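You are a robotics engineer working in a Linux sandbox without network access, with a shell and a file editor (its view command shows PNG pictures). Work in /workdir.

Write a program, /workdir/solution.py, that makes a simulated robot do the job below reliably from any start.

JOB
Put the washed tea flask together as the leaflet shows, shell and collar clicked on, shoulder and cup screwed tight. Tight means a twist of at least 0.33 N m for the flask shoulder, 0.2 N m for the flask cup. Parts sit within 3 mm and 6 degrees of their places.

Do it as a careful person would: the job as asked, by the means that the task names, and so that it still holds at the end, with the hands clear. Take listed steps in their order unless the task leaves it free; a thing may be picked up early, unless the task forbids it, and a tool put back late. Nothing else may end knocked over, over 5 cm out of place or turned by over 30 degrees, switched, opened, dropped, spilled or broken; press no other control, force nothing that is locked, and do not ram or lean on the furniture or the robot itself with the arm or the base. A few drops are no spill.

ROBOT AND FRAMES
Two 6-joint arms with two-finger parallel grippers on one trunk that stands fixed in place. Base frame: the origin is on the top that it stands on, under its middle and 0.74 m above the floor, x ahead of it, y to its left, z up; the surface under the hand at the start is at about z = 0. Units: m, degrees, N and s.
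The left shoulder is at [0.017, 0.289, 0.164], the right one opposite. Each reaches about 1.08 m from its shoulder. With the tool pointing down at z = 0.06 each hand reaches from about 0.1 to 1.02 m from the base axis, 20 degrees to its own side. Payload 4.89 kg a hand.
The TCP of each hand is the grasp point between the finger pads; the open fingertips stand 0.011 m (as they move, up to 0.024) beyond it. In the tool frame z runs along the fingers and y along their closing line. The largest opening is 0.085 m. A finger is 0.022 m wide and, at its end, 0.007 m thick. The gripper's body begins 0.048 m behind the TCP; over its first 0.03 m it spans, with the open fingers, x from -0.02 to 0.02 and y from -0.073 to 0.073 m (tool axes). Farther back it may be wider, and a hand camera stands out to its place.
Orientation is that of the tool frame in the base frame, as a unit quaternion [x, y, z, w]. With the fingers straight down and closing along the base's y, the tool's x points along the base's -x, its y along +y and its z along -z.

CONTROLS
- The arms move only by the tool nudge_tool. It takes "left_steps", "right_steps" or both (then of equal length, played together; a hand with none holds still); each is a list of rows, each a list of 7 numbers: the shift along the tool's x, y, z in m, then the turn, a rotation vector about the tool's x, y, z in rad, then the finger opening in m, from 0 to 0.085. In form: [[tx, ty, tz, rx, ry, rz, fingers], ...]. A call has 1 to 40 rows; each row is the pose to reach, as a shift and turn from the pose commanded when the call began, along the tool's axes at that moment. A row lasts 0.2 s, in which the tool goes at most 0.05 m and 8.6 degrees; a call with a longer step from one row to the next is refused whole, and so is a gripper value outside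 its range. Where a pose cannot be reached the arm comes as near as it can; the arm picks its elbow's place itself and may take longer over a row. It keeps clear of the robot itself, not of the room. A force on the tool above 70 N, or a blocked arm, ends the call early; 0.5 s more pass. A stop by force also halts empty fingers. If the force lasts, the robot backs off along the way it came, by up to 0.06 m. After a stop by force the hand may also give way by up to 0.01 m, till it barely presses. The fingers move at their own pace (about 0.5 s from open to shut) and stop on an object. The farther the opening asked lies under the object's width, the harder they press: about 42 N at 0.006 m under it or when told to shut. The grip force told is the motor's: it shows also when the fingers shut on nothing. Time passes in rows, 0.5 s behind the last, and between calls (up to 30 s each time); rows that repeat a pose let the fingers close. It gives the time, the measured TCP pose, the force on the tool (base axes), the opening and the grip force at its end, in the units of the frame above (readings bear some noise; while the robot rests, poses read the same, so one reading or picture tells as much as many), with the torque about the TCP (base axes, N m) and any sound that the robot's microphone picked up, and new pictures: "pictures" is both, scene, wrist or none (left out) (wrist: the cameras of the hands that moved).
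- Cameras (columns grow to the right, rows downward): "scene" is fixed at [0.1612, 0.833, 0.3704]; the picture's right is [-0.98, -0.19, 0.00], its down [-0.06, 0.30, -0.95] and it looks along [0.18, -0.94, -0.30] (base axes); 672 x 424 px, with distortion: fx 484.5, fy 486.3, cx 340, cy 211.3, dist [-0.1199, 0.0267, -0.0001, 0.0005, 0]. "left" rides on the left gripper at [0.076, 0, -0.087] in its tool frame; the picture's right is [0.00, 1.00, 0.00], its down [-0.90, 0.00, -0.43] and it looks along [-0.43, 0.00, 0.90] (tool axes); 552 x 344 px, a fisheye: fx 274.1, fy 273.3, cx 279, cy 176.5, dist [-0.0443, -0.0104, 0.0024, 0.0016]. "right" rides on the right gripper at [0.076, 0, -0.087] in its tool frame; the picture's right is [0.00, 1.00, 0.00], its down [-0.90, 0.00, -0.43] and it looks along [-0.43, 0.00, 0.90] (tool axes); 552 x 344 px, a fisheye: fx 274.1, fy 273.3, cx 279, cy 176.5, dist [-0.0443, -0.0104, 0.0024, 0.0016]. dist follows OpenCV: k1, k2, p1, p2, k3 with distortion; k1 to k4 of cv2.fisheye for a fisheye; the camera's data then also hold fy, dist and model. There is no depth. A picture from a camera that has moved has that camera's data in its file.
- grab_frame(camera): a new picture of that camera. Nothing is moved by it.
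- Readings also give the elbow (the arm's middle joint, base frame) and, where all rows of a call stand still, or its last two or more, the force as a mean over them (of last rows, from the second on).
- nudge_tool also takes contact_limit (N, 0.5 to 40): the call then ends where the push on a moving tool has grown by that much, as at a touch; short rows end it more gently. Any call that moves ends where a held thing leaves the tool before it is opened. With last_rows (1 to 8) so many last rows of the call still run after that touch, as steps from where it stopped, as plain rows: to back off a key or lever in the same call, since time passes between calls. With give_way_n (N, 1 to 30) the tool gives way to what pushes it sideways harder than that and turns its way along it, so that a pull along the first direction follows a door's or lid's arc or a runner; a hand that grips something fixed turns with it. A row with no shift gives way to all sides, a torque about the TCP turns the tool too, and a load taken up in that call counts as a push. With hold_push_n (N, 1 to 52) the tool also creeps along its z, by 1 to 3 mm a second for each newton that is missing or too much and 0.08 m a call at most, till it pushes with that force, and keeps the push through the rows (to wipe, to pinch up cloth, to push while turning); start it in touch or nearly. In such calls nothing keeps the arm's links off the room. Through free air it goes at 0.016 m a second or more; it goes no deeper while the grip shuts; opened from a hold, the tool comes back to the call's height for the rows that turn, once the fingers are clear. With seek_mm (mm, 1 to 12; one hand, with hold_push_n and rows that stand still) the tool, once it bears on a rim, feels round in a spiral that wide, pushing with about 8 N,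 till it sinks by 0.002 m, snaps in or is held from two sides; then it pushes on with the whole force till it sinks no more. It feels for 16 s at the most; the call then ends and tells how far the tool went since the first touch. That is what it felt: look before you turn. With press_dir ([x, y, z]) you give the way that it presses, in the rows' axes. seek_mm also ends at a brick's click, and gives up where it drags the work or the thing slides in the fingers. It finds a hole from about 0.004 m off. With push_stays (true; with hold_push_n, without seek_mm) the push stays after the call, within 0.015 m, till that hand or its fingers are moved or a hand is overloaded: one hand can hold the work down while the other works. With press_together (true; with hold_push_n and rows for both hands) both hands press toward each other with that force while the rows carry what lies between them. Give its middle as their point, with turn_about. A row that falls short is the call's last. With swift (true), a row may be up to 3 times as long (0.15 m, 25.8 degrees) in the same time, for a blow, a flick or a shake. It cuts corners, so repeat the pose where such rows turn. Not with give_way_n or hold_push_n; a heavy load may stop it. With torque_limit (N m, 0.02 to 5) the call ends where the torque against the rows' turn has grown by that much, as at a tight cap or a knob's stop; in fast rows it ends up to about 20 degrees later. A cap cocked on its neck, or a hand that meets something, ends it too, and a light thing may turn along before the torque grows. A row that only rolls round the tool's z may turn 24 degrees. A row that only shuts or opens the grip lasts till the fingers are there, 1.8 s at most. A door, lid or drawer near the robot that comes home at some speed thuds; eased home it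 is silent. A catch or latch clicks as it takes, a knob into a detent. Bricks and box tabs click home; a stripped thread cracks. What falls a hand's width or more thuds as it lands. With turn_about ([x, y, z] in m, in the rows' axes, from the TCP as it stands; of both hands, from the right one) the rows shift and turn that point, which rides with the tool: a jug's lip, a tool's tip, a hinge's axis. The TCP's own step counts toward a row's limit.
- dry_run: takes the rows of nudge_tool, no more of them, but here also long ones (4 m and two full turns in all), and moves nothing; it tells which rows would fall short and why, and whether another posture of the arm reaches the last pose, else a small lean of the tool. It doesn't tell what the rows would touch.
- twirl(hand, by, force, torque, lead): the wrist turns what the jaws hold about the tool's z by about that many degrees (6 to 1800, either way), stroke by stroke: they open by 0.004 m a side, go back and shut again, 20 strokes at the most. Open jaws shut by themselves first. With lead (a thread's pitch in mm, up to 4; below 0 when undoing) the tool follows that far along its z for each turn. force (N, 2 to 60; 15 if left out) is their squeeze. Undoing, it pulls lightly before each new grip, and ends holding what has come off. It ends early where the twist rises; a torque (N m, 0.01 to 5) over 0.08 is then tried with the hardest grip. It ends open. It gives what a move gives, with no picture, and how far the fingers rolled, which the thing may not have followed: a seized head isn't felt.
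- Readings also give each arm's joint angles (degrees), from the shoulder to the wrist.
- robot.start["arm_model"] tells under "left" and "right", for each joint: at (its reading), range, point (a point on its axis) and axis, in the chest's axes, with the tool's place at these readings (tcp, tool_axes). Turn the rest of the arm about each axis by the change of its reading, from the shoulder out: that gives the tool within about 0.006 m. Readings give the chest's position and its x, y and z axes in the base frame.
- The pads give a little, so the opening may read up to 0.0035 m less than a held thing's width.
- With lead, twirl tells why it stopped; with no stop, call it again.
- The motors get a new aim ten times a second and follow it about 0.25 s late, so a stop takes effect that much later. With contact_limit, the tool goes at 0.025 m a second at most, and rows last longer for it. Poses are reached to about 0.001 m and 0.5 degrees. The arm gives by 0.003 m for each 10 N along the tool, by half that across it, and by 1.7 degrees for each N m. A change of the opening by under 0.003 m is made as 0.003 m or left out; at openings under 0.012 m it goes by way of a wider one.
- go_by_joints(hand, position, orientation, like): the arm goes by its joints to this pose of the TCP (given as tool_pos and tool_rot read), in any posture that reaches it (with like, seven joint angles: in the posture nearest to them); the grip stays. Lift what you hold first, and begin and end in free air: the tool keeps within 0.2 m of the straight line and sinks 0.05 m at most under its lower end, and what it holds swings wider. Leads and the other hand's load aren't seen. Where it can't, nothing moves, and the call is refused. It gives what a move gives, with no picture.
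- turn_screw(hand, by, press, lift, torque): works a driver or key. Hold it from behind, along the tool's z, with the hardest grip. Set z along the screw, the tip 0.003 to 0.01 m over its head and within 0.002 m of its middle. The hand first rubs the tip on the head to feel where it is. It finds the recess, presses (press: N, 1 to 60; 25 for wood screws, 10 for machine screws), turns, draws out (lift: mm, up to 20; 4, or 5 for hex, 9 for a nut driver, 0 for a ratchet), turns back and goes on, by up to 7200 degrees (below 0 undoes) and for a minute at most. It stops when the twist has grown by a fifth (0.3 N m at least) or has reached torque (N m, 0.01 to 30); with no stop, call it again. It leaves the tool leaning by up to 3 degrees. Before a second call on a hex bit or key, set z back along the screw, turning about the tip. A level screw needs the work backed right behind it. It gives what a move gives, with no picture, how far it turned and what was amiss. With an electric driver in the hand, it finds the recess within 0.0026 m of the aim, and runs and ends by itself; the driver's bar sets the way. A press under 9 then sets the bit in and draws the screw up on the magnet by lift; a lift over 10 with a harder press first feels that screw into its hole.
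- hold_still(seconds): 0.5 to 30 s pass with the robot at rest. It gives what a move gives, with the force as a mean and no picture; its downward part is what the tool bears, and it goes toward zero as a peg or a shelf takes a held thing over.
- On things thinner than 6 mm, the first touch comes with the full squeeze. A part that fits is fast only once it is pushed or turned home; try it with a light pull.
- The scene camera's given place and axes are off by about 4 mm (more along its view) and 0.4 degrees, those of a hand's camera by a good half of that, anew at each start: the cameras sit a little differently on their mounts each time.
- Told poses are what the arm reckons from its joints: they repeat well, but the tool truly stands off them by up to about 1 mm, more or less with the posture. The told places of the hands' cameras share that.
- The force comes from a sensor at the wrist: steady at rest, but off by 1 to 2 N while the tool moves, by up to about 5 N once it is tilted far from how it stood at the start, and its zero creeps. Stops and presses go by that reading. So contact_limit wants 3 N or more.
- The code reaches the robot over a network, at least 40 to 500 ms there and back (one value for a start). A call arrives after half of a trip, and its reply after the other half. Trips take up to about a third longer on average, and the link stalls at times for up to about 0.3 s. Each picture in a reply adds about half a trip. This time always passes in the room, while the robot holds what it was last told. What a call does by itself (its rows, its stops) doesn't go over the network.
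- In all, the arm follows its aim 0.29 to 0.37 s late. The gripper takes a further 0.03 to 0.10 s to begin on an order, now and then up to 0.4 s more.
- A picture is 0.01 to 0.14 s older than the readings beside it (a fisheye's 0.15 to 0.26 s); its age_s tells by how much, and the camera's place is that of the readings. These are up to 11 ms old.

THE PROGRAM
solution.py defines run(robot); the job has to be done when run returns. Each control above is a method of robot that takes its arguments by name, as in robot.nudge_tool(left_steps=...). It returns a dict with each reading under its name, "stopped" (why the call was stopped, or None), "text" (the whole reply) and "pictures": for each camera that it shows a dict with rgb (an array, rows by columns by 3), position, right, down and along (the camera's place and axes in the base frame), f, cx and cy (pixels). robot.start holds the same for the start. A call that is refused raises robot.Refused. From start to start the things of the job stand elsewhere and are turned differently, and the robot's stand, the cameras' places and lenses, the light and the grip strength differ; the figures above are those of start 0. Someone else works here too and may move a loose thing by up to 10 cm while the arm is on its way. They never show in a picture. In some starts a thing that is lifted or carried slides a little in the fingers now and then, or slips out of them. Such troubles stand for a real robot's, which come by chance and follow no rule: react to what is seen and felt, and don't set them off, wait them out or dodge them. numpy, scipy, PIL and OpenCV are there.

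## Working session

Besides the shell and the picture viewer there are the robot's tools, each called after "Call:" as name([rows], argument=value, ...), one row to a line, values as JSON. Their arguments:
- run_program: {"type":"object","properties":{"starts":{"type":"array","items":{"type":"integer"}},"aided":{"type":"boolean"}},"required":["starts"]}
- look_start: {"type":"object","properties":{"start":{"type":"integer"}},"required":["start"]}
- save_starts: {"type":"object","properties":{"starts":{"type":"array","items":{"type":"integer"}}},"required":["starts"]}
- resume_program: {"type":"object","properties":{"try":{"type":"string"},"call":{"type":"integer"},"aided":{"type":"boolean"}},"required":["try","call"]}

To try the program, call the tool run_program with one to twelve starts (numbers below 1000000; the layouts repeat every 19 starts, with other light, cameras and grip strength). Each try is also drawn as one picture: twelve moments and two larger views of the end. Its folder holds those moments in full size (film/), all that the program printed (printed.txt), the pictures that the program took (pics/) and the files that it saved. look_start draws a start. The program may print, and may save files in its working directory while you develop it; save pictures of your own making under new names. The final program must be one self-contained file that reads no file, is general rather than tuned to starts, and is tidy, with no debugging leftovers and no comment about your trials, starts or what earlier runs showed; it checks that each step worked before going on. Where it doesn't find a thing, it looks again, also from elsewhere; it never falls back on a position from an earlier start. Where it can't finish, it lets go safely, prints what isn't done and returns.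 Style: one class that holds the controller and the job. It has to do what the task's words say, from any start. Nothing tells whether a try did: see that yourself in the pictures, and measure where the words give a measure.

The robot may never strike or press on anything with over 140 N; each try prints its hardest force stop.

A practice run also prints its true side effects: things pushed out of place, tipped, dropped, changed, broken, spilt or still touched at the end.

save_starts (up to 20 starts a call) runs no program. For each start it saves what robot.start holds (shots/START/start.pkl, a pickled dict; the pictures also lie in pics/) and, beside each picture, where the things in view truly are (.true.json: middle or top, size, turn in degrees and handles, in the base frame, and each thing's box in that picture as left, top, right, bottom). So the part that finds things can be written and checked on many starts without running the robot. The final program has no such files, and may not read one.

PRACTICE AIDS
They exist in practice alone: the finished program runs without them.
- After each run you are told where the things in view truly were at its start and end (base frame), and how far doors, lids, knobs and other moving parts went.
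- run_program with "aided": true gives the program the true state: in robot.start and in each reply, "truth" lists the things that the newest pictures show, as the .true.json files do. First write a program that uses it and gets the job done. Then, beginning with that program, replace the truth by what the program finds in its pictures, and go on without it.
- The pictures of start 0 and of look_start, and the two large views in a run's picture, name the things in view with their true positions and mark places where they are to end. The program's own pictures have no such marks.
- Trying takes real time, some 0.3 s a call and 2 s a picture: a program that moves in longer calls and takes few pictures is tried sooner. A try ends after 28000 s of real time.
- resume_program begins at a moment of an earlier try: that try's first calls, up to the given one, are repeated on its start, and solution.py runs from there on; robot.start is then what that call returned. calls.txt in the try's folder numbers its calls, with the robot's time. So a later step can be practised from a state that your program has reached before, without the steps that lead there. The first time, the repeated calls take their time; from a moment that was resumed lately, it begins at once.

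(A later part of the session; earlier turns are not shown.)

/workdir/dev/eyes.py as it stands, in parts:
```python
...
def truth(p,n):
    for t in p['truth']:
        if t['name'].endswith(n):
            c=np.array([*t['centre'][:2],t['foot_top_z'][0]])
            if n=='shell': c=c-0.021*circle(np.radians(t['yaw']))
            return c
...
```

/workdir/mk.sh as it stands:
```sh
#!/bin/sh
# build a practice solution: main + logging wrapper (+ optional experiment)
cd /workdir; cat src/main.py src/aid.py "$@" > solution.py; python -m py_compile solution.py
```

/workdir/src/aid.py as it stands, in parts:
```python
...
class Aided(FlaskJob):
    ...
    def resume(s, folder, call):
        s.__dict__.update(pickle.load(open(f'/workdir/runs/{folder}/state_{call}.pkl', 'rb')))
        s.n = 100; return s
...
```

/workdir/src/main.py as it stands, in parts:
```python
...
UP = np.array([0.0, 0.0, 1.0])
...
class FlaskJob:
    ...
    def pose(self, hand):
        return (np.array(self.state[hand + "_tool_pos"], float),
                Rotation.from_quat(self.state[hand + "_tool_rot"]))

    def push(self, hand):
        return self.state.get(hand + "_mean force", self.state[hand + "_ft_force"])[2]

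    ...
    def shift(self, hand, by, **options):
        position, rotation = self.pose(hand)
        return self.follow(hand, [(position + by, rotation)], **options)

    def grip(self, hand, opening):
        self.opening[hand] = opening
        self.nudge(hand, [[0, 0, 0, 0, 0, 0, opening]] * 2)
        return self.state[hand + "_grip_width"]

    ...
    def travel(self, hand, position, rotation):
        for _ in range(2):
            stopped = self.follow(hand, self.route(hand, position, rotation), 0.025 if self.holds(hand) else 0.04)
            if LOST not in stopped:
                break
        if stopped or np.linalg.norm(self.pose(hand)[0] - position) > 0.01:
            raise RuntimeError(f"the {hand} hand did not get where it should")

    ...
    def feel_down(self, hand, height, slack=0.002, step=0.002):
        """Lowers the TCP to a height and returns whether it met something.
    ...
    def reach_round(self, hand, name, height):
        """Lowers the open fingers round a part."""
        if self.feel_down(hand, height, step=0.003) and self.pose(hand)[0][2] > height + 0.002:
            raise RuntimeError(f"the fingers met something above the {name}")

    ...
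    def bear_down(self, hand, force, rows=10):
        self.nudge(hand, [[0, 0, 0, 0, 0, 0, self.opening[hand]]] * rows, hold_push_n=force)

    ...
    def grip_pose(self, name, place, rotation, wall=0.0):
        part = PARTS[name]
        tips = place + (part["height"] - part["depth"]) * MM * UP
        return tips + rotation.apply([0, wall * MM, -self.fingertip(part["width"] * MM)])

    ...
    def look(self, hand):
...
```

```bash
cd /workdir; cat src/aid.py; ls runs/046_start134 runs/049_start151; grep ===== runs/046_start134/log.txt; grep ===== runs/049_start151/log.txt; cat runs/052_start134/printed.txt
```

```text
import pickle, sys, time
T0 = time.time()
class Aided(FlaskJob):
    truth = {}
    n = 0
    calls = 0
    limit = 900
    def resume(s, folder, call):
        s.__dict__.update(pickle.load(open(f'/workdir/runs/{folder}/state_{call}.pkl', 'rb')))
        s.n = 100; return s
    log = None
    def note(s, text, loud=False):
        if s.log is None: s.log = open('log.txt', 'w')
        s.log.write(f"[{s.state['time_s']}] {text}\n"); s.log.flush()
        if loud or text.startswith(('TROUBLE', 'MOVED', 'SLID', 'DONE')): print(f"[{s.state['time_s']}] {text}"[:200])
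    def nudge(s, hand, rows, **limits):
        try:
            return super().nudge(hand, rows, **limits)
        finally:
            stopped = s.state['stopped']
            heard = [l for l in s.state['text'].splitlines() if l.startswith('heard') or 'out of reach' in l]
            if heard or (stopped and 'as much as was asked' not in stopped):
                s.note(f"   {hand} {heard} {stopped and stopped[:70]} at {s.state[hand+'_tool_pos']} w {s.state[hand+'_grip_width']} gf {s.state[hand+'_grip_force']}")
    def __init__(s, robot):
        super().__init__(robot)
        outer = s
        class Tap:
            def __getattr__(t, k):
                f = getattr(robot, k)
                if not callable(f) or k == "Refused": return f
                def g(**a):
                    outer.calls += 1
                    if outer.calls > outer.limit or time.time() - T0 > 5000: raise SystemExit('WATCHDOG')
                    outer.rep = f(**a); return outer.rep
                return g
        s.robot = Tap()
    def look(s, hand):
        pic = super().look(hand)
        tag = sys._getframe(1).f_code.co_name + '_' + str(sys._getframe(1).f_locals.get('name', s.held['name'] if s.held else ''))
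        tr = s.rep.get('truth', [])
        for t in tr:
            k = t['name'].split()[-1]
            if k in PARTS and k in s.truth and k not in s.built and k in s.places and np.linalg.norm(np.subtract(t['centre'], s.truth[k]['centre'])) > 0.003 or k == 'foot' and k in s.truth and np.linalg.norm(np.subtract(t['centre'], s.truth[k]['centre'])) > 0.003:
                s.note(f"MOVED {k} {s.truth[k]['centre']} -> {t['centre']} tilt {t['tilt']} ({tag})")
            s.truth[k] = t
        s.n += 1
        d = dict(s.rep['pictures'][hand]); d['truth'] = tr; d['cam'] = hand; d['tag'] = tag; d['time'] = s.state['time_s']
        d['pos'] = s.state[hand+'_tool_pos']; d['rot'] = s.state[hand+'_tool_rot']; d['w'] = s.state[hand+'_grip_width']
        d['built'] = list(s.built); d['held'] = s.held and dict(s.held, axes=s.held['axes'].as_quat(), picture=None)
        d['places'] = dict(s.places); d['mount'] = s.mounts[hand]; d['doubt'] = s.doubts[hand]; d['load'] = pic['load']
        d['rgb'] = cv2.imencode('.png', pic['rgb'])[1]
        pickle.dump(d, open(f'shot_{s.n:03d}_{tag}.pkl', 'wb'))
        s.note(f"shot {s.n} {tag}")
        return pic
    def true(s, n):
        t = s.truth[n]; c = np.array([*t['centre'][:2], t['foot_top_z'][0]])
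        if n == 'shell':
            c = c - 0.021 * s.circle(np.radians(t['yaw']))
        return c
    def survey(s, names):
        super().survey(names)
        if s.truth:
            s.note('survey errors ' + ' '.join(f"{n} {np.round((s.places[n]-s.true(n))/MM,1)}" for n in names) + f" handle {s.wrap(s.handle - s.truth['shell']['yaw']):.0f}")
    def locate(s, hand, name, *a):
        super().locate(hand, name, *a)
        if s.truth:
            s.note(f"locate error {hand} {name} {np.round((s.places[name]-s.true(name))/MM,1)} mount {np.round(s.mounts[hand]*1e3,1)}")
    def report_held(s):
        if s.truth:
            hand = s.held['hand']; n = s.held['name']; p, r = s.pose(hand)
            b = r.inv().apply(s.true(n) - p)
            s.note(f"held {n} true-believed {np.round((b-s.held['bottom'])*1e3,1)} tilt {s.truth[n]['tilt']} w {s.state[hand+'_grip_width']} gf {s.state[hand+'_grip_force']}")
    def see_grip(s, hand, w):
        super().see_grip(hand, w); s.report_held()
    def see_slide(s, picture):
        super().see_slide(picture); s.report_held()
        d = np.linalg.norm(s.held['bottom'] - s.held['gripped'])
        if d > 0.002: s.note(f"SLID {s.held['name']} {d*1e3:.1f}")
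    def start_afresh(s):
        s.look(s.hand)
        if s.truth: s.note('TRUTH ' + ' '.join(f"{n} {t['centre']} tilt {t['tilt']}" for n, t in s.truth.items() if n == list(PARTS)[len(s.built)]), True)
        s.note(f"afresh call {s.calls}"); s.keep()
        super().start_afresh()
    def keep(s):
        pickle.dump({k: v for k, v in s.__dict__.items() if k not in ('robot', 'log', 'rep')} | {'truth': s.truth}, open(f'state_{s.calls}.pkl', 'wb'))
    def fit_part(s, name):
        s.note(f"===== {name} call {s.calls}"); s.keep()
        super().fit_part(name)

def run(robot):
    Aided(robot).run()
runs/046_start134:
calls.txt
film
film.png
log.txt
printed.txt
shot_001_survey_.pkl
shot_002_survey_.pkl
shot_003_survey_.pkl
shot_004_survey_.pkl
shot_005_survey_.pkl
shot_006_survey_.pkl
shot_007_survey_.pkl
shot_008_survey_.pkl
shot_009_survey_.pkl
shot_010_survey_.pkl
shot_011_survey_.pkl
shot_012_survey_.pkl
shot_013_locate_foot.pkl
shot_014_locate_foot.pkl
shot_015_locate_pad.pkl
shot_016_locate_pad.pkl
shot_017_pick_pad.pkl
shot_018_see_grip_pad.pkl
shot_019_line_up_pad.pkl
shot_020_line_up_pad.pkl
shot_021_locate_foot.pkl
shot_022_locate_foot.pkl
shot_023_locate_shell.pkl
shot_024_locate_shell.pkl
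shot_025_pick_shell.pkl
shot_026_see_grip_shell.pkl
shot_027_line_up_shell.pkl
shot_028_line_up_shell.pkl
shot_029_locate_foot.pkl
shot_030_locate_foot.pkl
shot_031_locate_liner.pkl
shot_032_locate_liner.pkl
shot_033_pick_liner.pkl
shot_034_see_grip_liner.pkl
shot_035_line_up_liner.pkl
shot_036_line_up_liner.pkl
shot_037_set_in_liner.pkl
shot_038_locate_foot.pkl
shot_039_locate_foot.pkl
shot_040_locate_seal.pkl
shot_041_locate_seal.pkl
shot_042_pick_seal.pkl
shot_043_see_grip_seal.pkl
shot_044_line_up_seal.pkl
shot_045_line_up_seal.pkl
shot_046_locate_foot.pkl
shot_047_locate_foot.pkl
shot_048_locate_shoulder.pkl
shot_049_locate_shoulder.pkl
shot_050_pick_shoulder.pkl
shot_051_see_grip_shoulder.pkl
shot_052_line_up_shoulder.pkl
shot_053_line_up_shoulder.pkl
shot_054_set_in_shoulder.pkl
shot_055_set_in_shoulder.pkl
shot_056_locate_shoulder.pkl
shot_057_locate_shoulder.pkl
shot_058_locate_foot.pkl
shot_059_locate_foot.pkl
shot_060_locate_collar.pkl
shot_061_locate_collar.pkl
shot_062_pick_collar.pkl
shot_063_see_grip_collar.pkl
shot_064_line_up_collar.pkl
shot_065_line_up_collar.pkl
shot_066_locate_foot.pkl
shot_067_locate_foot.pkl
shot_068_locate_strainer.pkl
shot_069_locate_strainer.pkl
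shot_070_pick_strainer.pkl
shot_071_see_grip_strainer.pkl
shot_072_line_up_strainer.pkl
shot_073_line_up_strainer.pkl
shot_074_locate_foot.pkl
shot_075_locate_foot.pkl
shot_076_locate_cork.pkl
shot_077_locate_cork.pkl
shot_078_pick_cork.pkl
shot_079_see_grip_cork.pkl
shot_080_line_up_cork.pkl
shot_081_line_up_cork.pkl
shot_082_locate_foot.pkl
shot_083_locate_foot.pkl
shot_084_locate_cup.pkl
shot_085_locate_cup.pkl
shot_086_pick_cup.pkl
shot_087_see_grip_cup.pkl
shot_088_line_up_cup.pkl
shot_089_line_up_cup.pkl
shot_090_locate_cup.pkl
shot_091_locate_cup.pkl
solution.py
state_145.pkl
state_204.pkl
state_256.pkl
state_359.pkl
state_417.pkl
state_42.pkl
state_470.pkl
state_521.pkl
state_91.pkl

runs/049_start151:
calls.txt
film
film.png
log.txt
pics
printed.txt
shot_001_survey_.pkl
shot_002_survey_.pkl
shot_003_survey_.pkl
shot_004_survey_.pkl
shot_005_survey_.pkl
shot_006_survey_.pkl
shot_007_survey_.pkl
shot_008_survey_.pkl
shot_009_survey_.pkl
shot_010_survey_.pkl
shot_011_survey_.pkl
shot_012_survey_.pkl
shot_013_locate_foot.pkl
shot_014_locate_foot.pkl
shot_015_locate_pad.pkl
shot_016_locate_pad.pkl
shot_017_pick_pad.pkl
shot_018_see_grip_pad.pkl
shot_019_line_up_pad.pkl
shot_020_line_up_pad.pkl
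shot_021_locate_foot.pkl
shot_022_locate_foot.pkl
shot_023_locate_shell.pkl
shot_024_locate_shell.pkl
shot_025_pick_shell.pkl
shot_026_see_grip_shell.pkl
shot_027_line_up_shell.pkl
shot_028_line_up_shell.pkl
shot_029_locate_foot.pkl
shot_030_locate_foot.pkl
shot_031_locate_liner.pkl
shot_032_locate_liner.pkl
shot_033_pick_liner.pkl
shot_034_see_grip_liner.pkl
shot_035_line_up_liner.pkl
shot_036_line_up_liner.pkl
shot_037_locate_foot.pkl
shot_038_locate_foot.pkl
shot_039_locate_seal.pkl
shot_040_locate_seal.pkl
shot_041_pick_seal.pkl
shot_042_see_grip_seal.pkl
shot_043_line_up_seal.pkl
shot_044_line_up_seal.pkl
shot_045_locate_foot.pkl
shot_046_locate_foot.pkl
shot_047_locate_shoulder.pkl
shot_048_locate_shoulder.pkl
shot_049_pick_shoulder.pkl
shot_050_see_grip_shoulder.pkl
shot_051_line_up_shoulder.pkl
shot_052_line_up_shoulder.pkl
shot_053_set_in_shoulder.pkl
shot_054_locate_shoulder.pkl
shot_055_locate_shoulder.pkl
shot_056_locate_foot.pkl
shot_057_locate_foot.pkl
shot_058_locate_collar.pkl
shot_059_locate_collar.pkl
shot_060_pick_collar.pkl
shot_061_see_grip_collar.pkl
shot_062_line_up_collar.pkl
shot_063_line_up_collar.pkl
shot_064_locate_foot.pkl
shot_065_locate_foot.pkl
shot_066_locate_strainer.pkl
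shot_067_locate_strainer.pkl
shot_068_pick_strainer.pkl
shot_069_see_grip_strainer.pkl
shot_070_line_up_strainer.pkl
shot_071_line_up_strainer.pkl
shot_072_locate_foot.pkl
shot_073_locate_foot.pkl
shot_074_locate_cork.pkl
shot_075_locate_cork.pkl
shot_076_pick_cork.pkl
shot_077_see_grip_cork.pkl
shot_078_line_up_cork.pkl
shot_079_line_up_cork.pkl
shot_080_locate_foot.pkl
shot_081_locate_foot.pkl
shot_082_locate_cup.pkl
shot_083_locate_cup.pkl
shot_084_pick_cup.pkl
shot_085_see_grip_cup.pkl
shot_086_line_up_cup.pkl
shot_087_line_up_cup.pkl
shot_088_locate_cup.pkl
shot_089_locate_cup.pkl
solution.py
state_145.pkl
state_195.pkl
state_248.pkl
state_340.pkl
state_396.pkl
state_42.pkl
state_449.pkl
state_500.pkl
state_92.pkl
[72.5] ===== pad call 42
[167.6] ===== shell call 91
[255.9] ===== liner call 145
[349.6] ===== seal call 204
[431.9] ===== shoulder call 256
[632.1] ===== collar call 359
[710.3] ===== strainer call 417
[793.6] ===== cork call 470
[869.9] ===== cup call 521
[76.4] ===== pad call 42
[176.1] ===== shell call 92
[267.6] ===== liner call 145
[351.2] ===== seal call 195
[439.4] ===== shoulder call 248
[642.2] ===== collar call 340
[726.4] ===== strainer call 396
[817.0] ===== cork call 449
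[901.1] ===== cup call 500
open z 0.2222 w 0.0709 F 0.21 ('foot', 0.0) ('shell', 0.01) ('shoulder', 0.135) ('collar', 0.193)
shut z 0.2226 w 0.0511 F 2.69 ('foot', 0.0) ('shell', 0.01) ('shoulder', 0.135) ('collar', 0.193)
[]
up z 0.2232 w 0.0511 F -1.72 ('foot', 0.0) ('shell', 0.01) ('shoulder', 0.135) ('collar', 0.194)
[]
up z 0.2252 w 0.0511 F -2.12 ('foot', 0.0) ('shell', 0.012) ('shoulder', 0.137) ('collar', 0.196)
[]
up z 0.2274 w 0.0511 F -2.35 ('foot', 0.0) ('shell', 0.015) ('shoulder', 0.14) ('collar', 0.198)
[]
up z 0.229 w 0.0511 F -2.34 ('foot', 0.0) ('shell', 0.016) ('shoulder', 0.141) ('collar', 0.2)
[]
up z 0.2316 w 0.0511 F -2.55 ('foot', 0.0) ('shell', 0.019) ('shoulder', 0.144) ('collar', 0.202)
down z 0.2242 w 0.0709 F -0.02 ('foot', 0.0) ('shell', 0.011) ('shoulder', 0.136) ('collar', 0.195)
```

```bash
cd /workdir; grep -n -B12 -A8 "pop" runs/046_start134/log.txt | cut -c1-220; grep -l "pop" runs/*/log.txt; grep -h "heard" runs/04[5-9]*/log.txt | sed 's/.*\[\(.heard[^]]*\)\].*/\1/' | sort | uniq -c; ls start0 start0/pics
```

```text
197-[655.5] offset collar [ 0.2  0.  -0. ] support 0.77
198-[655.5] locate error right collar [-1.   0.2  0. ] mount [ 0.6  0.1  0.7 -2.2 -4.  -0.5]
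199-[666.9] shot 62 pick_collar
200-[666.9] offset collar [-0.1  0.2  0. ] support 0.75
201-[671.9] shot 63 see_grip_collar
202-[671.9] held collar true-believed [ 0.  -0.2  0. ] tilt 1 w 0.0511 gf 39.4
203-[680.9] shot 64 line_up_collar
204-[680.9] offset foot [ 0.3 -0.2  0. ] support 0.41
205-[684.5] shot 65 line_up_collar
206-[684.5] slide collar [0. 0.] merit 0.85 from 0.85
207-[684.5] held collar true-believed [-0.2  0.6 -0.3] tilt 1 w 0.0511 gf 39.5
208-[691.5] collar stops -0.9 mm over its rest, off [ 0.3 -0.6]
209:[707.0]    right ['heard: snap, pop'] None at [0.2897, -0.0813, 0.229] w 0.0471 gf 7.9
210-[707.0] collar pressed with 25.2 N, -1.9 mm over its seat, clicked True
211-[708.7]    right [] stopped in row 2 (right hand): the held thing left the tool; the comma at [0.2893, -0.0816, 0.2304] w 0.0456 gf 0.1
212-[710.3] ===== strainer call 417
213-[719.3] shot 66 locate_foot
214-[727.2] shot 67 locate_foot
215-[727.2] located foot support [0.61] by [ 0.3  1.2 -0. ]
216-[727.2] offset foot [-0.  0. -0.] support 0.63
217-[727.2] offset foot [ 0. -0. -0.] support 0.59
runs/027_start114/log.txt
runs/046_start134/log.txt
     47 'heard: snap'
      1 'heard: snap, pop'
      1 'heard: thud'
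start0:
pics

start0/pics:
000_left.json
000_left.png
000_right.json
000_right.png
000_scene.json
000_scene.png
```

```bash
cd /workdir; cat > dev/x6.py <<'EOF'

# pull on the collar and see what comes up
def run(robot):
    s = Aided(robot).resume('049_start151', 396); s.state = robot.start; s.note = lambda *a: None
    h = s.hand
    def tell(tag):
        s.look(h); t = s.truth
        print(tag, 'z', s.state[h+'_tool_pos'][2], 'w', s.state[h+'_grip_width'], 'F', s.push(h), *[(n, t[n]['foot_top_z'][0]) for n in ('foot', 'shell', 'shoulder', 'collar')])
    rot = s.pose(h)[1]
    pos = s.grip_pose('collar', s.places['foot'] + 0.193 * UP, rot)
    s.grip(h, 0.07); s.travel(h, pos + 0.02 * UP, rot); s.reach_round(h, 'collar', pos[2]); tell('open')
    s.grip(h, 0.0); tell('shut')
    for i in range(5):
        s.shift(h, 0.002 * UP); print([l for l in s.state['text'].splitlines() if 'heard' in l]); tell('up')
    s.shift(h, -0.01 * UP, step=0.002); s.grip(h, 0.07); tell('down')
EOF
./mk.sh dev/x6.py
```

```text
(no output)
```

Call:
resume_program(try="049_start151", call=396, aided=true)

```text
start 151: the program ran to its end; ended at 756 s after 27 calls; force stops 0; side effects: none; picture: runs/053_start151/film.png
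truly, at the start (base frame, m): flask foot middle [0.344, -0.079, 0.01], turned -84.0 degrees; liner pad middle [0.309, 0.064, 0.014], turned -86.0 degrees; flask liner middle [0.484, -0.081, 0.093], turned 29.0 degrees; neck seal middle [0.289, 0.285, 0.01], turned -88.0 degrees; tea strainer middle [0.435, 0.316, 0.035], turned -141.0 degrees; flask cork middle [0.346, 0.223, 0.02], turned 155.0 degrees; flask shell middle [0.424, -0.272, 0.072], turned 84.0 degrees; flask shoulder middle [0.261, -0.279, 0.039], turned -82.0 degrees; pouring collar middle [0.261, -0.395, 0.012], turned -82.0 degrees; flask cup middle [0.378, -0.452, 0.039], turned -42.0 degrees; grey draining tray middle [0.356, -0.352, 0.006], turned -82.0 degrees; tea flask leaflet middle [0.691, -0.087, 0.133], turned -92.0 degrees; grey draining tray middle [0.393, 0.17, 0.007], turned -86.0 degrees
truly, at the end (base frame, m): flask foot middle [0.343, -0.08, 0.01], turned -83.0 degrees; liner pad middle [0.343, -0.079, 0.02], turned -93.0 degrees; flask liner middle [0.344, -0.079, 0.112], turned 36.0 degrees; neck seal middle [0.344, -0.079, 0.183], turned -86.0 degrees; tea strainer middle [0.435, 0.316, 0.035], turned -141.0 degrees; flask cork middle [0.346, 0.223, 0.02], turned 155.0 degrees; flask shell middle [0.322, -0.08, 0.078], turned -179.0 degrees; flask shoulder middle [0.343, -0.08, 0.17], turned -76.0 degrees; pouring collar middle [0.343, -0.08, 0.202], turned -89.0 degrees; flask cup middle [0.378, -0.452, 0.039], turned -42.0 degrees; grey draining tray middle [0.393, 0.17, 0.007], turned -86.0 degrees; grey draining tray middle [0.356, -0.352, 0.006], turned -82.0 degrees; tea flask leaflet middle [0.691, -0.087, 0.133], turned -92.0 degrees; purple towel middle [0.345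, 0.588, 0.015], its own corners [[0.396, 0.549, 0.001], [0.367, 0.641, 0.001], [0.263, 0.679, 0.002], [0.306, 0.433, 0.012]], 44% lying open
open z 0.2224 w 0.0709 F 0.22 ('foot', 0.0) ('shell', 0.01) ('shoulder', 0.135) ('collar', 0.194)
shut z 0.2228 w 0.0521 F 0.22 ('foot', 0.0) ('shell', 0.01) ('shoulder', 0.135) ('collar', 0.194)
[]
up z 0.2228 w 0.0521 F -2.99 ('foot', 0.0) ('shell', 0.01) ('shoulder', 0.135) ('collar', 0.194)
[]
up z 0.2249 w 0.0521 F -4.93 ('foot', 0.002) ('shell', 0.012) ('shoulder', 0.137) ('collar', 0.196)
[]
up z 0.2265 w 0.0521 F -4.95 ('foot', 0.004) ('shell', 0.014) ('shoulder', 0.139) ('collar', 0.197)
[]
up z 0.2286 w 0.0521 F -5.52 ('foot', 0.005) ('shell', 0.016) ('shoulder', 0.141) ('collar', 0.199)
[]
up z 0.231 w 0.0521 F -5.07 ('foot', 0.008) ('shell', 0.018) ('shoulder', 0.143) ('collar', 0.202)
down z 0.2225 w 0.0709 F 0.3 ('foot', 0.0) ('shell', 0.01) ('shoulder', 0.135) ('collar', 0.194)
```

```bash
cd /workdir; sed -n '/===== shoulder/,/===== strainer/p' runs/046_start134/log.txt | grep -v "shot\|offset\|locate" | cut -c1-200; echo; grep -n -B25 -A5 "pop" runs/027_start114/log.txt | grep -v "shot\|offset\|locate" | cut -c1-200; sed -n 405,420p runs/046_start134/calls.txt | cut -c1-400
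```

```text
[431.9] ===== shoulder call 256
[476.1] held shoulder true-believed [-0.4  0.8 -0. ] tilt 0 w 0.0536 gf 39.0
[487.5] slide shoulder [0. 0.] merit 0.89 from 0.89
[487.5] held shoulder true-believed [-0.2  1.2 -0.1] tilt 0 w 0.0536 gf 39.6
[498.9] shoulder stops 3.0 mm over its rest, off [-0.   0.1]
[500.0] slide shoulder [0. 0.] merit 0.89 from 0.89
[500.0] held shoulder true-believed [0.7 0.6 0.2] tilt 0 w 0.0536 gf 39.6
[508.1] shoulder stops 3.3 mm over its rest, off [ 1.6 -0.1]
[509.2] slide shoulder [0. 0.] merit 0.85 from 0.85
[509.2] held shoulder true-believed [0.1 0.8 0.4] tilt 0 w 0.0536 gf 39.5
[516.3] shoulder stops 0.4 mm over its rest, off [0.2 0.9]
[557.5] shoulder ran: twist 0.07 yaw -144.7 z 208.3 False
[585.0] shoulder ran: twist 0.07 yaw -144.6 z 203.8 False
[607.0]    right [] stopped in row 17 (right hand): the torque grew by the amount asked; t at [0.2899, -0.0803, 0.2021] w 0.0528 gf 39.8
[607.0] shoulder ran: twist -0.17 yaw 25.8 z 202.1 True
[610.7] shoulder twist 0.28 yaw 20.3 at [290.7 -79.7 201.7] push 27.7
[612.1] shoulder twist 0.35 yaw 17.1 at [290.7 -79.7 201.5] push 27.1
[613.5] shoulder twist 0.41 yaw 14.2 at [291.2 -79.7 201.1] push 27.1
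[614.8] shoulder twist 0.44 yaw 11.4 at [291.4 -79.7 200.9] push 27.4
[616.2] shoulder twist 0.49 yaw 8.4 at [291.4 -79.6 200.7] push 27.2
[630.4] shoulder pressed with 0.9 N, -0.9 mm over its seat, clicked False
[632.1] ===== collar call 359
[671.9] held collar true-believed [ 0.  -0.2  0. ] tilt 1 w 0.0511 gf 39.4
[684.5] slide collar [0. 0.] merit 0.85 from 0.85
[684.5] held collar true-believed [-0.2  0.6 -0.3] tilt 1 w 0.0511 gf 39.5
[691.5] collar stops -0.9 mm over its rest, off [ 0.3 -0.6]
[707.0]    right ['heard: snap, pop'] None at [0.2897, -0.0813, 0.229] w 0.0471 gf 7.9
[707.0] collar pressed with 25.2 N, -1.9 mm over its seat, clicked True
[708.7]    right [] stopped in row 2 (right hand): the held thing left the tool; the comma at [0.2893, -0.0816, 0.2304] w 0.0456 gf 0.1
[710.3] ===== strainer call 417

331-[926.7] in hand free cup [ 0.3  1.7 -1.2] axis [ 0.2 -0.6] support 0.43
332-[926.7] in hand flat cup [ 0.   1.7 -0. ] support 0.27
333-[926.7] held cup true-believed [-0.5 -1.6  0. ] tilt 0 w 0.0605 gf 37.7
337-[939.5] in hand free cup [ 0.6  0.2 -1.1] axis [ 0.1 -0.6] support 0.58
338-[939.5] in hand flat cup [ 0.2  0.  -0. ] support 0.32
339-[939.5] held cup true-believed [-0.1 -1.1 -0.4] tilt 0 w 0.0605 gf 38.4
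340-[949.0] cup stops 0.4 mm over its rest, off [0.2 0.6] F [-0.2  0.3  1. ] T [-0.02 -0.01  0.02]
341:[964.1]    right ['heard: pop'] None at [0.2923, -0.0497, 0.2824] w 0.0
342-[966.7]    right [] stopped in row 3 (right hand): the held thing left the tool; the commanded pose is now the measured one at [0.2922, -0.0514, 0.2833] w 0.0
343-[966.7] cup ran: twist 0.00 yaw 139.7 z 283.3 stopped in row 3 (right hand): the held thing left the tool; the commanded pose is now the measured one
344-[970.4] cup twist 0.05 yaw 133.4 at [292.2 -51.5 276.9] push 17.3
345-[971.8] cup twist 0.09 yaw 126.4 at [291.3 -51.3 276.2] push 17.0
346-[973.1] cup twist 0.08 yaw 119.2 at [291.5 -51.  276.3] push 17.8
405 688.7 s nudge_tool
406 691.5 s nudge_tool
407 692.9 s nudge_tool
408 694.4 s nudge_tool
409 695.8 s nudge_tool
410 697.4 s nudge_tool
411 698.5 s nudge_tool
412 699.7 s nudge_tool
413 700.9 s nudge_tool
414 703.5 s nudge_tool
415 707.0 s nudge_tool
416 708.7 s nudge_tool
417 710.3 s nudge_tool
418 714.1 s nudge_tool
419 714.2 s dry_run
420 718.2 s nudge_tool
```

```bash
cd /workdir; grep -H "collar pressed\|shell pressed\|seal pressed\|liner pressed\|shoulder pressed" runs/04[5-9]*/log.txt | sed 's/runs\///; s/log.txt:\[[0-9.]*\]//' | awk '{k=$1; v[k]=v[k]" "$2":"$5"N/"$7} END{for(k in v) print k, v[k]}' | sort
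```

```text
046_start126/  shell:26.8N/-0.3 liner:0.7N/-0.2 seal:11.3N/-0.5 shoulder:1.1N/0.1 collar:26.0N/-0.6
046_start128/  shell:26.0N/-0.8 liner:1.0N/-0.3 seal:11.7N/-0.6 shoulder:1.3N/-0.6 collar:25.9N/-1.3
046_start131/  shell:26.3N/-0.6 liner:1.1N/-0.7 seal:11.2N/-0.7 shoulder:1.5N/0.1 collar:26.5N/-0.5
046_start132/  shell:26.3N/-0.4 liner:2.5N/-0.5 seal:11.2N/-0.6 shoulder:1.8N/0.0 collar:25.1N/-0.6
046_start133/  shell:25.2N/-0.7 liner:1.3N/-0.2 seal:11.1N/-0.3 shoulder:0.6N/-0.2 collar:25.7N/-0.9
046_start134/  shell:25.7N/-1.2 liner:1.3N/-1.3 seal:11.8N/-1.6 shoulder:0.9N/-0.9 collar:25.2N/-1.9
046_start135/  shell:25.4N/-0.7 liner:0.7N/-0.3 seal:10.9N/-0.3 shoulder:1.6N/-0.3 collar:25.0N/-1.1
046_start136/  shell:26.3N/-0.5 liner:1.6N/-0.6 seal:12.0N/-1.2 shoulder:1.5N/-0.2 collar:26.1N/-1.1
046_start137/  shell:25.4N/-0.6 liner:1.4N/-0.3 seal:11.5N/-0.8 shoulder:0.8N/0.0 collar:24.8N/-1.1
046_start138/  shell:25.6N/-0.8 liner:1.1N/-0.4 seal:10.9N/-0.9 shoulder:1.4N/-0.3 collar:26.1N/-1.6
047_start131/  shell:26.4N/-0.5 liner:1.2N/-0.7 seal:12.2N/-0.5 shoulder:2.1N/0.2 collar:26.6N/-0.7
047_start135/  shell:25.6N/-0.8 liner:0.4N/0.1 seal:10.2N/-0.4 shoulder:1.2N/-0.5 collar:25.6N/-1.1
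049_start141/  shell:25.7N/-0.7 liner:0.7N/-0.7 seal:11.0N/-0.8 shoulder:0.3N/-0.5 collar:25.0N/-1.3
049_start151/  shell:25.5N/0.0 liner:1.3N/0.3 seal:11.5N/-1.2 shoulder:0.9N/0.3 collar:25.4N/-0.4
049_start152/  shell:25.3N/-0.6 liner:1.8N/-0.3 seal:12.0N/-0.6 shoulder:1.6N/-0.6 collar:25.7N/-1.3
049_start153/  shell:25.8N/-0.8 liner:1.5N/-0.5 seal:11.0N/-1.0 shoulder:0.2N/-0.4 collar:25.2N/-1.1
049_start154/  shell:25.5N/-1.0 liner:1.9N/-0.6 seal:11.0N/-0.5 shoulder:1.3N/-0.4 collar:25.4N/-1.4
049_start155/  shell:26.2N/-0.2 liner:1.3N/-0.6 seal:11.4N/-1.4 shoulder:1.2N/0.3 collar:25.6N/-0.7
049_start156/  shell:25.3N/-0.3 liner:-0.2N/-0.3 seal:10.6N/-0.7 shoulder:1.1N/0.0 collar:25.5N/-0.8
049_start157/  shell:25.9N/-0.5 liner:1.2N/-0.6 seal:11.4N/-0.9 shoulder:1.3N/0.0 collar:25.7N/-0.7
049_start158/  shell:25.6N/-0.4 liner:0.7N/-0.8 seal:11.2N/-0.9 shoulder:0.7N/0.0 collar:25.7N/-0.8
049_start159/  shell:25.4N/-0.3 liner:1.7N/-0.0 seal:11.3N/-0.7 shoulder:0.9N/0.4 collar:24.6N/-1.1
049_start160/  shell:25.4N/-0.7 liner:1.0N/-0.3 seal:11.4N/-0.6 shoulder:1.4N/-0.3 collar:24.9N/-0.8
049_start161/  shell:26.4N/-0.5 liner:1.2N/-0.4 seal:12.1N/-0.5 shoulder:1.5N/-0.2 collar:26.0N/-0.4
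```

```bash
cd /workdir; cat > dev/x7.py <<'EOF'

def run(robot):
    s = Aided(robot).resume('046_start134', 417); s.state = robot.start; s.note = lambda *a: None
    h = 'right'; s.opening[h] = 0.046
    def tell(tag):
        st = s.state
        print(tag, st[h+'_tool_pos'], 'w', st[h+'_grip_width'], st[h+'_grip_force'], 'F', st.get(h+'_mean force', st[h+'_ft_force']), 'T', st[h+'_torque'], [l for l in st['text'].splitlines() if l.startswith('heard')], st['stopped'])
    tell('start'); print(s.places['foot'])
    for f in (6, 9, 12, 15, 18, 21, 24, 27, 30, 35, 40):
        s.bear_down(h, f, 4); tell(f)
    s.look(h)
    print(*[(n, s.truth[n]['centre'], s.truth[n]['foot_top_z'], s.truth[n]['tilt']) for n in ('foot', 'shell', 'shoulder', 'collar') if n in s.truth])
EOF
./mk.sh dev/x7.py
```

```text
(no output)
```

Call:
resume_program(try="046_start134", call=414, aided=true)

```text
start 134: the program ran to its end; ended at 723 s after 13 calls; force stops 0; side effects: teaflask shoulder is still touched; teaflask collar is still touched; picture: runs/054_start134/film.png
truly, at the start (base frame, m): flask foot middle [0.288, -0.08, 0.01], turned 175.0 degrees; liner pad middle [0.25, 0.067, 0.014], turned -88.0 degrees; flask liner middle [0.365, 0.051, 0.097], turned 125.0 degrees; neck seal middle [0.418, 0.287, 0.01], turned 88.0 degrees; tea strainer middle [0.311, 0.169, 0.035], turned 60.0 degrees; flask cork middle [0.311, 0.23, 0.02], turned 79.0 degrees; flask shell middle [0.398, -0.286, 0.072], turned -33.0 degrees; flask shoulder middle [0.236, -0.264, 0.039], turned -87.0 degrees; pouring collar middle [0.227, -0.38, 0.012], turned -87.0 degrees; flask cup middle [0.334, -0.434, 0.039], turned -67.0 degrees; tea flask leaflet middle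 [0.63, -0.151, 0.133], turned -90.0 degrees; grey draining tray middle [0.337, 0.17, 0.007], turned -88.0 degrees; grey draining tray middle [0.325, -0.345, 0.006], turned -87.0 degrees
truly, at the end (base frame, m): flask foot middle [0.29, -0.081, 0.009], turned 170.0 degrees; liner pad middle [0.29, -0.08, 0.02], turned -96.0 degrees; flask liner middle [0.29, -0.08, 0.111], turned 126.0 degrees; neck seal middle [0.29, -0.08, 0.183], turned 87.0 degrees; tea strainer middle [0.311, 0.169, 0.035], turned 60.0 degrees; flask cork middle [0.311, 0.23, 0.02], turned 79.0 degrees; flask shell middle [0.269, -0.078, 0.078], turned 174.0 degrees; flask shoulder middle [0.29, -0.081, 0.17], turned -79.0 degrees; pouring collar middle [0.29, -0.08, 0.202], turned -105.0 degrees; flask cup middle [0.334, -0.434, 0.039], turned -67.0 degrees; grey draining tray middle [0.337, 0.17, 0.007], turned -88.0 degrees; grey draining tray middle [0.325, -0.345, 0.006], turned -87.0 degrees; tea flask leaflet middle [0.63, -0.151, 0.133], turned -90.0 degrees; purple towel middle [0.295, 0.588, 0.015], its own corners [[0.346, 0.549, 0.001], [0.318, 0.641, 0.001], [0.214, 0.679, 0.002], [0.256, 0.432, 0.012]], 44% lying open
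start [0.2895, -0.0811, 0.2317] w 0.0467 0.2 F [0.5, -0.7, 1.6] T [0.08, 0.07, 0.0] [] stopped in row 10 (right hand): the force on the tool changed by as much as was asked; the commanded pose now lies on the row's line, as far along as the tool got
[ 2.89442237e-01 -8.13684808e-02  8.85028420e-10]
6 [0.2895, -0.081, 0.2315] w 0.0467 0.3 F [0.05, -0.81, 4.26] T [0.04, 0.06, 0.01] [] None
9 [0.2896, -0.081, 0.2313] w 0.0467 1.2 F [-0.61, -1.39, 8.2] T [0.03, 0.09, 0.0] [] None
12 [0.2895, -0.082, 0.2266] w 0.0517 24.5 F [-0.15, -1.14, 4.87] T [0.05, 0.09, 0.01] [] None
15 [0.29, -0.0813, 0.2246] w 0.0511 22.9 F [-0.07, -1.59, 11.44] T [0.19, -0.01, 0.01] [] None
18 [0.2897, -0.0811, 0.2228] w 0.0507 22.7 F [0.33, -1.26, 14.61] T [0.13, 0.09, 0.05] [] None
21 [0.2899, -0.0813, 0.2178] w 0.0503 21.6 F [0.4, -0.54, 14.86] T [0.11, 0.07, 0.04] [] None
24 [0.2897, -0.0812, 0.2134] w 0.0503 20.6 F [0.56, -1.6, 17.09] T [-0.16, 0.1, 0.02] [] None
27 [0.2899, -0.0811, 0.2133] w 0.0503 21.4 F [-0.93, -2.71, 25.88] T [-0.15, 0.17, 0.01] [] None
30 [0.29, -0.0811, 0.2132] w 0.0503 21.1 F [-1.23, -2.31, 28.89] T [-0.18, 0.19, 0.0] [] None
35 [0.2901, -0.0809, 0.2131] w 0.0503 20.6 F [-1.97, -2.61, 33.71] T [-0.23, 0.2, -0.02] [] None
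40 [0.2906, -0.0808, 0.2133] w 0.0503 21.1 F [-2.82, -3.2, 38.98] T [-0.22, 0.22, -0.02] [] None
('foot', [0.29, -0.081, 0.009], [0.0, 0.019], 0) ('shell', [0.269, -0.078, 0.078], [0.01, 0.145], 0) ('shoulder', [0.29, -0.081, 0.17], [0.135, 0.204], 0) ('collar', [0.29, -0.08, 0.202], [0.194, 0.21], 0)
```

```bash
cd /workdir; grep "held collar" runs/049_start151/log.txt; grep -H "heard: snap" runs/04[6-9]*/log.txt | grep -v "w 0.08" | sed 's/runs\///; s/log.txt:\[[0-9.]*\]//' | cut -c1-140; cat > dev/x7.py <<'EOF'

def run(robot):
    s = Aided(robot).resume('046_start134', 417); s.state = robot.start; s.note = lambda *a: None
    h = 'right'; s.opening[h] = 0.046
    def tell(tag):
        st = s.state
        print(tag, st[h+'_tool_pos'], 'w', st[h+'_grip_width'], st[h+'_grip_force'], 'F', st.get(h+'_mean force', st[h+'_ft_force']), 'T', st[h+'_torque'], [l for l in st['text'].splitlines() if l.startswith('heard')], st['stopped'])
    def truth():
        s.look(h)
        print(*[(n, s.truth[n]['centre'], s.truth[n]['foot_top_z'], s.truth[n]['tilt']) for n in ('foot', 'shell', 'shoulder', 'collar') if n in s.truth])
    tell('start')
    s.bear_down(h, 30, 10); tell(30)
    truth()
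    s.bear_down(h, 45, 10); tell(45)
    truth()
EOF
./mk.sh dev/x7.py
```

```text
[685.7] held collar true-believed [0.4 0.8 0.1] tilt 0 w 0.0521 gf 35.9
[699.1] held collar true-believed [ 0.1 -0.3  0. ] tilt 1 w 0.0521 gf 35.6
046_start126/    right ['heard: snap'] None at [0.3597, -0.0733, 0.2303] w 0.048 gf 9.2
046_start128/    right ['heard: snap'] None at [0.3468, 0.0638, 0.2296] w 0.0481 gf 9.0
046_start131/    right ['heard: snap'] None at [0.3884, -0.0919, 0.2304] w 0.0481 gf 7.5
046_start132/    right ['heard: snap'] None at [0.345, -0.0783, 0.2303] w 0.048 gf 7.2
046_start133/    right ['heard: snap'] None at [0.2875, -0.0562, 0.23] w 0.0483 gf 8.0
046_start134/    right ['heard: snap, pop'] None at [0.2897, -0.0813, 0.229] w 0.0471 gf 7.9
046_start135/    right ['heard: snap'] None at [0.3505, 0.0665, 0.2298] w 0.0481 gf 7.5
046_start136/    right ['heard: snap'] None at [0.2502, -0.0722, 0.2298] w 0.0484 gf 9.1
046_start137/    right ['heard: snap'] None at [0.3567, 0.0237, 0.2298] w 0.0496 gf 8.7
046_start138/    right ['heard: snap'] None at [0.3715, 0.0035, 0.2293] w 0.0497 gf 9.9
047_start131/    right ['heard: snap'] None at [0.3883, -0.0929, 0.2302] w 0.0481 gf 8.6
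047_start135/    right ['heard: snap'] None at [0.3499, 0.068, 0.2298] w 0.0481 gf 8.1
049_start141/    right ['heard: snap'] None at [0.3446, -0.0818, 0.2296] w 0.048 gf 8.2
049_start151/    right ['heard: snap'] None at [0.344, -0.0792, 0.2305] w 0.0479 gf 8.4
049_start152/    right ['heard: snap'] None at [0.2876, -0.0569, 0.2296] w 0.0483 gf 8.4
049_start153/    right ['heard: snap'] None at [0.2906, -0.081, 0.2298] w 0.0476 gf 8.3
049_start154/    right ['heard: snap'] None at [0.3516, 0.0687, 0.2295] w 0.0484 gf 8.4
049_start155/    right ['heard: snap'] None at [0.2534, -0.0746, 0.2302] w 0.048 gf 9.0
049_start156/    right ['heard: snap'] None at [0.3577, 0.0233, 0.2301] w 0.0487 gf 8.7
049_start157/    right ['heard: snap'] None at [0.3722, 0.0063, 0.2302] w 0.0476 gf 8.5
049_start158/    right ['heard: snap'] None at [0.3398, 0.0564, 0.2301] w 0.0484 gf 8.6
049_start159/    right ['heard: snap'] None at [0.3572, -0.0199, 0.2298] w 0.0476 gf 8.6
049_start160/    right ['heard: snap'] None at [0.3393, -0.0839, 0.2301] w 0.0479 gf 7.6
049_start161/    right ['heard: snap'] None at [0.3026, 0.0311, 0.2305] w 0.0461 gf 7.5
```

Call:
resume_program(try="046_start134", call=414, aided=true)

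```text
start 134: the program ran to its end; ended at 712 s after 6 calls; force stops 0; side effects: teaflask collar is still touched; picture: runs/055_start134/film.png
truly, at the start (base frame, m): flask foot middle [0.288, -0.08, 0.01], turned 175.0 degrees; liner pad middle [0.25, 0.067, 0.014], turned -88.0 degrees; flask liner middle [0.365, 0.051, 0.097], turned 125.0 degrees; neck seal middle [0.418, 0.287, 0.01], turned 88.0 degrees; tea strainer middle [0.311, 0.169, 0.035], turned 60.0 degrees; flask cork middle [0.311, 0.23, 0.02], turned 79.0 degrees; flask shell middle [0.398, -0.286, 0.072], turned -33.0 degrees; flask shoulder middle [0.236, -0.264, 0.039], turned -87.0 degrees; pouring collar middle [0.227, -0.38, 0.012], turned -87.0 degrees; flask cup middle [0.334, -0.434, 0.039], turned -67.0 degrees; tea flask leaflet middle [0.63, -0.151, 0.133], turned -90.0 degrees; grey draining tray middle [0.337, 0.17, 0.007], turned -88.0 degrees; grey draining tray middle [0.325, -0.345, 0.006], turned -87.0 degrees
truly, at the end (base frame, m): flask foot middle [0.29, -0.08, 0.009], turned 170.0 degrees; flask liner middle [0.29, -0.079, 0.111], turned 127.0 degrees; tea strainer middle [0.311, 0.169, 0.035], turned 60.0 degrees; flask cork middle [0.311, 0.23, 0.02], turned 79.0 degrees; flask shell middle [0.269, -0.078, 0.077], turned 174.0 degrees; flask shoulder middle [0.29, -0.08, 0.169], turned -79.0 degrees; pouring collar middle [0.29, -0.08, 0.201], turned -102.0 degrees; flask cup middle [0.334, -0.434, 0.039], turned -67.0 degrees; grey draining tray middle [0.337, 0.17, 0.007], turned -88.0 degrees; grey draining tray middle [0.325, -0.345, 0.006], turned -87.0 degrees; tea flask leaflet middle [0.63, -0.151, 0.133], turned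 -90.0 degrees; purple towel middle [0.295, 0.588, 0.015], its own corners [[0.346, 0.549, 0.001], [0.318, 0.641, 0.001], [0.214, 0.679, 0.002], [0.256, 0.432, 0.012]], 44% lying open
start [0.2895, -0.0811, 0.2317] w 0.0467 0.2 F [0.5, -0.7, 1.6] T [0.08, 0.07, 0.0] [] stopped in row 10 (right hand): the force on the tool changed by as much as was asked; the commanded pose now lies on the row's line, as far along as the tool got
30 [0.29, -0.0816, 0.2293] w 0.0477 8.3 F [-2.81, -4.15, 25.62] T [-0.16, 0.25, 0.0] ['heard: snap, pop'] None
('foot', [0.29, -0.081, 0.009], [0.0, 0.019], 0) ('shell', [0.269, -0.078, 0.077], [0.01, 0.145], 0) ('shoulder', [0.29, -0.081, 0.169], [0.135, 0.204], 0) ('collar', [0.29, -0.081, 0.201], [0.193, 0.209], 0)
45 [0.2903, -0.0814, 0.2285] w 0.0492 13.9 F [-3.42, -4.54, 42.91] T [-0.17, 0.22, -0.02] [] None
('foot', [0.29, -0.08, 0.009], [0.0, 0.019], 0) ('shell', [0.269, -0.078, 0.077], [0.01, 0.145], 0) ('shoulder', [0.29, -0.08, 0.169], [0.135, 0.204], 0) ('collar', [0.29, -0.08, 0.201], [0.193, 0.209], 0)
```

```bash
cd /workdir; cat > dev/xb.py <<'EOF'

def setup(robot, folder, call, h='right'):
    s = Aided(robot).resume(folder, call); s.state = robot.start; s.note = lambda *a: None
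    s.opening[h] = robot.start[h + '_grip_width']
    def tell(tag):
        st = s.state
        print(tag, st[h+'_tool_pos'], 'w', st[h+'_grip_width'], st[h+'_grip_force'], 'F', st.get(h+'_mean force', st[h+'_ft_force']), 'T', st[h+'_torque'], [l for l in st['text'].splitlines() if l.startswith('heard')], (st['stopped'] or '')[:30])
    def truth():
        s.look(h)
        print(*[(n, s.truth[n]['foot_top_z'][0], s.truth[n]['tilt']) for n in ('foot', 'pad', 'liner', 'seal', 'shell', 'shoulder', 'collar') if n in s.truth])
    return s, h, tell, truth
EOF
cat > dev/x8.py <<'EOF'

def run(robot):
    s, h, tell, truth = setup(robot, '046_start134', 417)
    tell('start')
    s.shift(h, 0.006 * UP); s.grip(h, 0.040)
    s.feel_down(h, 0.226, 0.009); tell('touch')
    s.bear_down(h, 30, 10); tell(30)
    truth()
    s.bear_down(h, 45, 10); tell(45)
    truth()
EOF
./mk.sh dev/xb.py dev/x8.py
```

```text
(no output)
```

Call:
resume_program(try="046_start134", call=414, aided=true)

```text
start 134: the program ran to its end; ended at 716 s after 9 calls; force stops 0; side effects: teaflask liner is still touched; teaflask shoulder is still touched; teaflask collar is still touched; picture: runs/056_start134/film.png
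truly, at the start (base frame, m): flask foot middle [0.288, -0.08, 0.01], turned 175.0 degrees; liner pad middle [0.25, 0.067, 0.014], turned -88.0 degrees; flask liner middle [0.365, 0.051, 0.097], turned 125.0 degrees; neck seal middle [0.418, 0.287, 0.01], turned 88.0 degrees; tea strainer middle [0.311, 0.169, 0.035], turned 60.0 degrees; flask cork middle [0.311, 0.23, 0.02], turned 79.0 degrees; flask shell middle [0.398, -0.286, 0.072], turned -33.0 degrees; flask shoulder middle [0.236, -0.264, 0.039], turned -87.0 degrees; pouring collar middle [0.227, -0.38, 0.012], turned -87.0 degrees; flask cup middle [0.334, -0.434, 0.039], turned -67.0 degrees; tea flask leaflet middle [0.63, -0.151, 0.133], turned -90.0 degrees; grey draining tray middle [0.337, 0.17, 0.007], turned -88.0 degrees; grey draining tray middle [0.325, -0.345, 0.006], turned -87.0 degrees
truly, at the end (base frame, m): flask foot middle [0.29, -0.08, 0.009], turned 170.0 degrees; flask liner middle [0.29, -0.079, 0.111], turned 127.0 degrees; tea strainer middle [0.311, 0.169, 0.035], turned 60.0 degrees; flask cork middle [0.311, 0.23, 0.02], turned 79.0 degrees; flask shell middle [0.27, -0.077, 0.077], turned 174.0 degrees; flask shoulder middle [0.291, -0.079, 0.169], turned -79.0 degrees; pouring collar middle [0.291, -0.079, 0.201], turned -102.0 degrees; flask cup middle [0.334, -0.434, 0.039], turned -67.0 degrees; grey draining tray middle [0.337, 0.17, 0.007], turned -88.0 degrees; grey draining tray middle [0.325, -0.345, 0.006], turned -87.0 degrees; tea flask leaflet middle [0.63, -0.151, 0.133], turned -90.0 degrees; purple towel middle [0.295, 0.588, 0.015], its own corners [[0.346, 0.549, 0.001], [0.318, 0.641, 0.001], [0.214, 0.679, 0.002], [0.256, 0.432, 0.012]], 44% lying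 open
start [0.2895, -0.0811, 0.2317] w 0.0467 0.2 F [0.5, -0.7, 1.6] T [0.08, 0.07, 0.0] [] stopped in row 10 (right hand)
touch [0.2893, -0.0815, 0.2324] w 0.0409 0.5 F [1.0, -1.0, 1.3] T [0.11, 0.14, 0.01] [] stopped in row 5 (right hand):
30 [0.2896, -0.0819, 0.2299] w 0.0412 6.5 F [-2.5, -5.0, 24.59] T [-0.39, 0.11, 0.01] ['heard: snap, pop'] 
('foot', 0.0, 0) ('pad', 0.01, 0) ('liner', 0.019, 0) ('seal', 0.177, 0) ('shell', 0.01, 0) ('shoulder', 0.135, 0) ('collar', 0.193, 0)
45 [0.2902, -0.0819, 0.229] w 0.0428 12.7 F [-4.6, -8.34, 43.1] T [-0.34, 0.2, -0.03] [] 
('foot', 0.0, 0) ('pad', 0.01, 0) ('liner', 0.019, 0) ('seal', 0.177, 0) ('shell', 0.01, 0) ('shoulder', 0.135, 0) ('collar', 0.193, 0)
```

```bash
cd /workdir; cat > dev/x8.py <<'EOF'

def run(robot):
    s, h, tell, truth = setup(robot, '046_start134', 417)
    tell('start')
    s.shift(h, 0.006 * UP); s.grip(h, 0.040)
    s.feel_down(h, 0.226, 0.009); tell('touch')
    for f in (6, 9, 11, 13, 15, 17, 19, 21, 24, 27, 30, 35, 40):
        s.bear_down(h, f, 4); tell(f)
    truth()
EOF
./mk.sh dev/xb.py dev/x8.py
```

```text
(no output)
```

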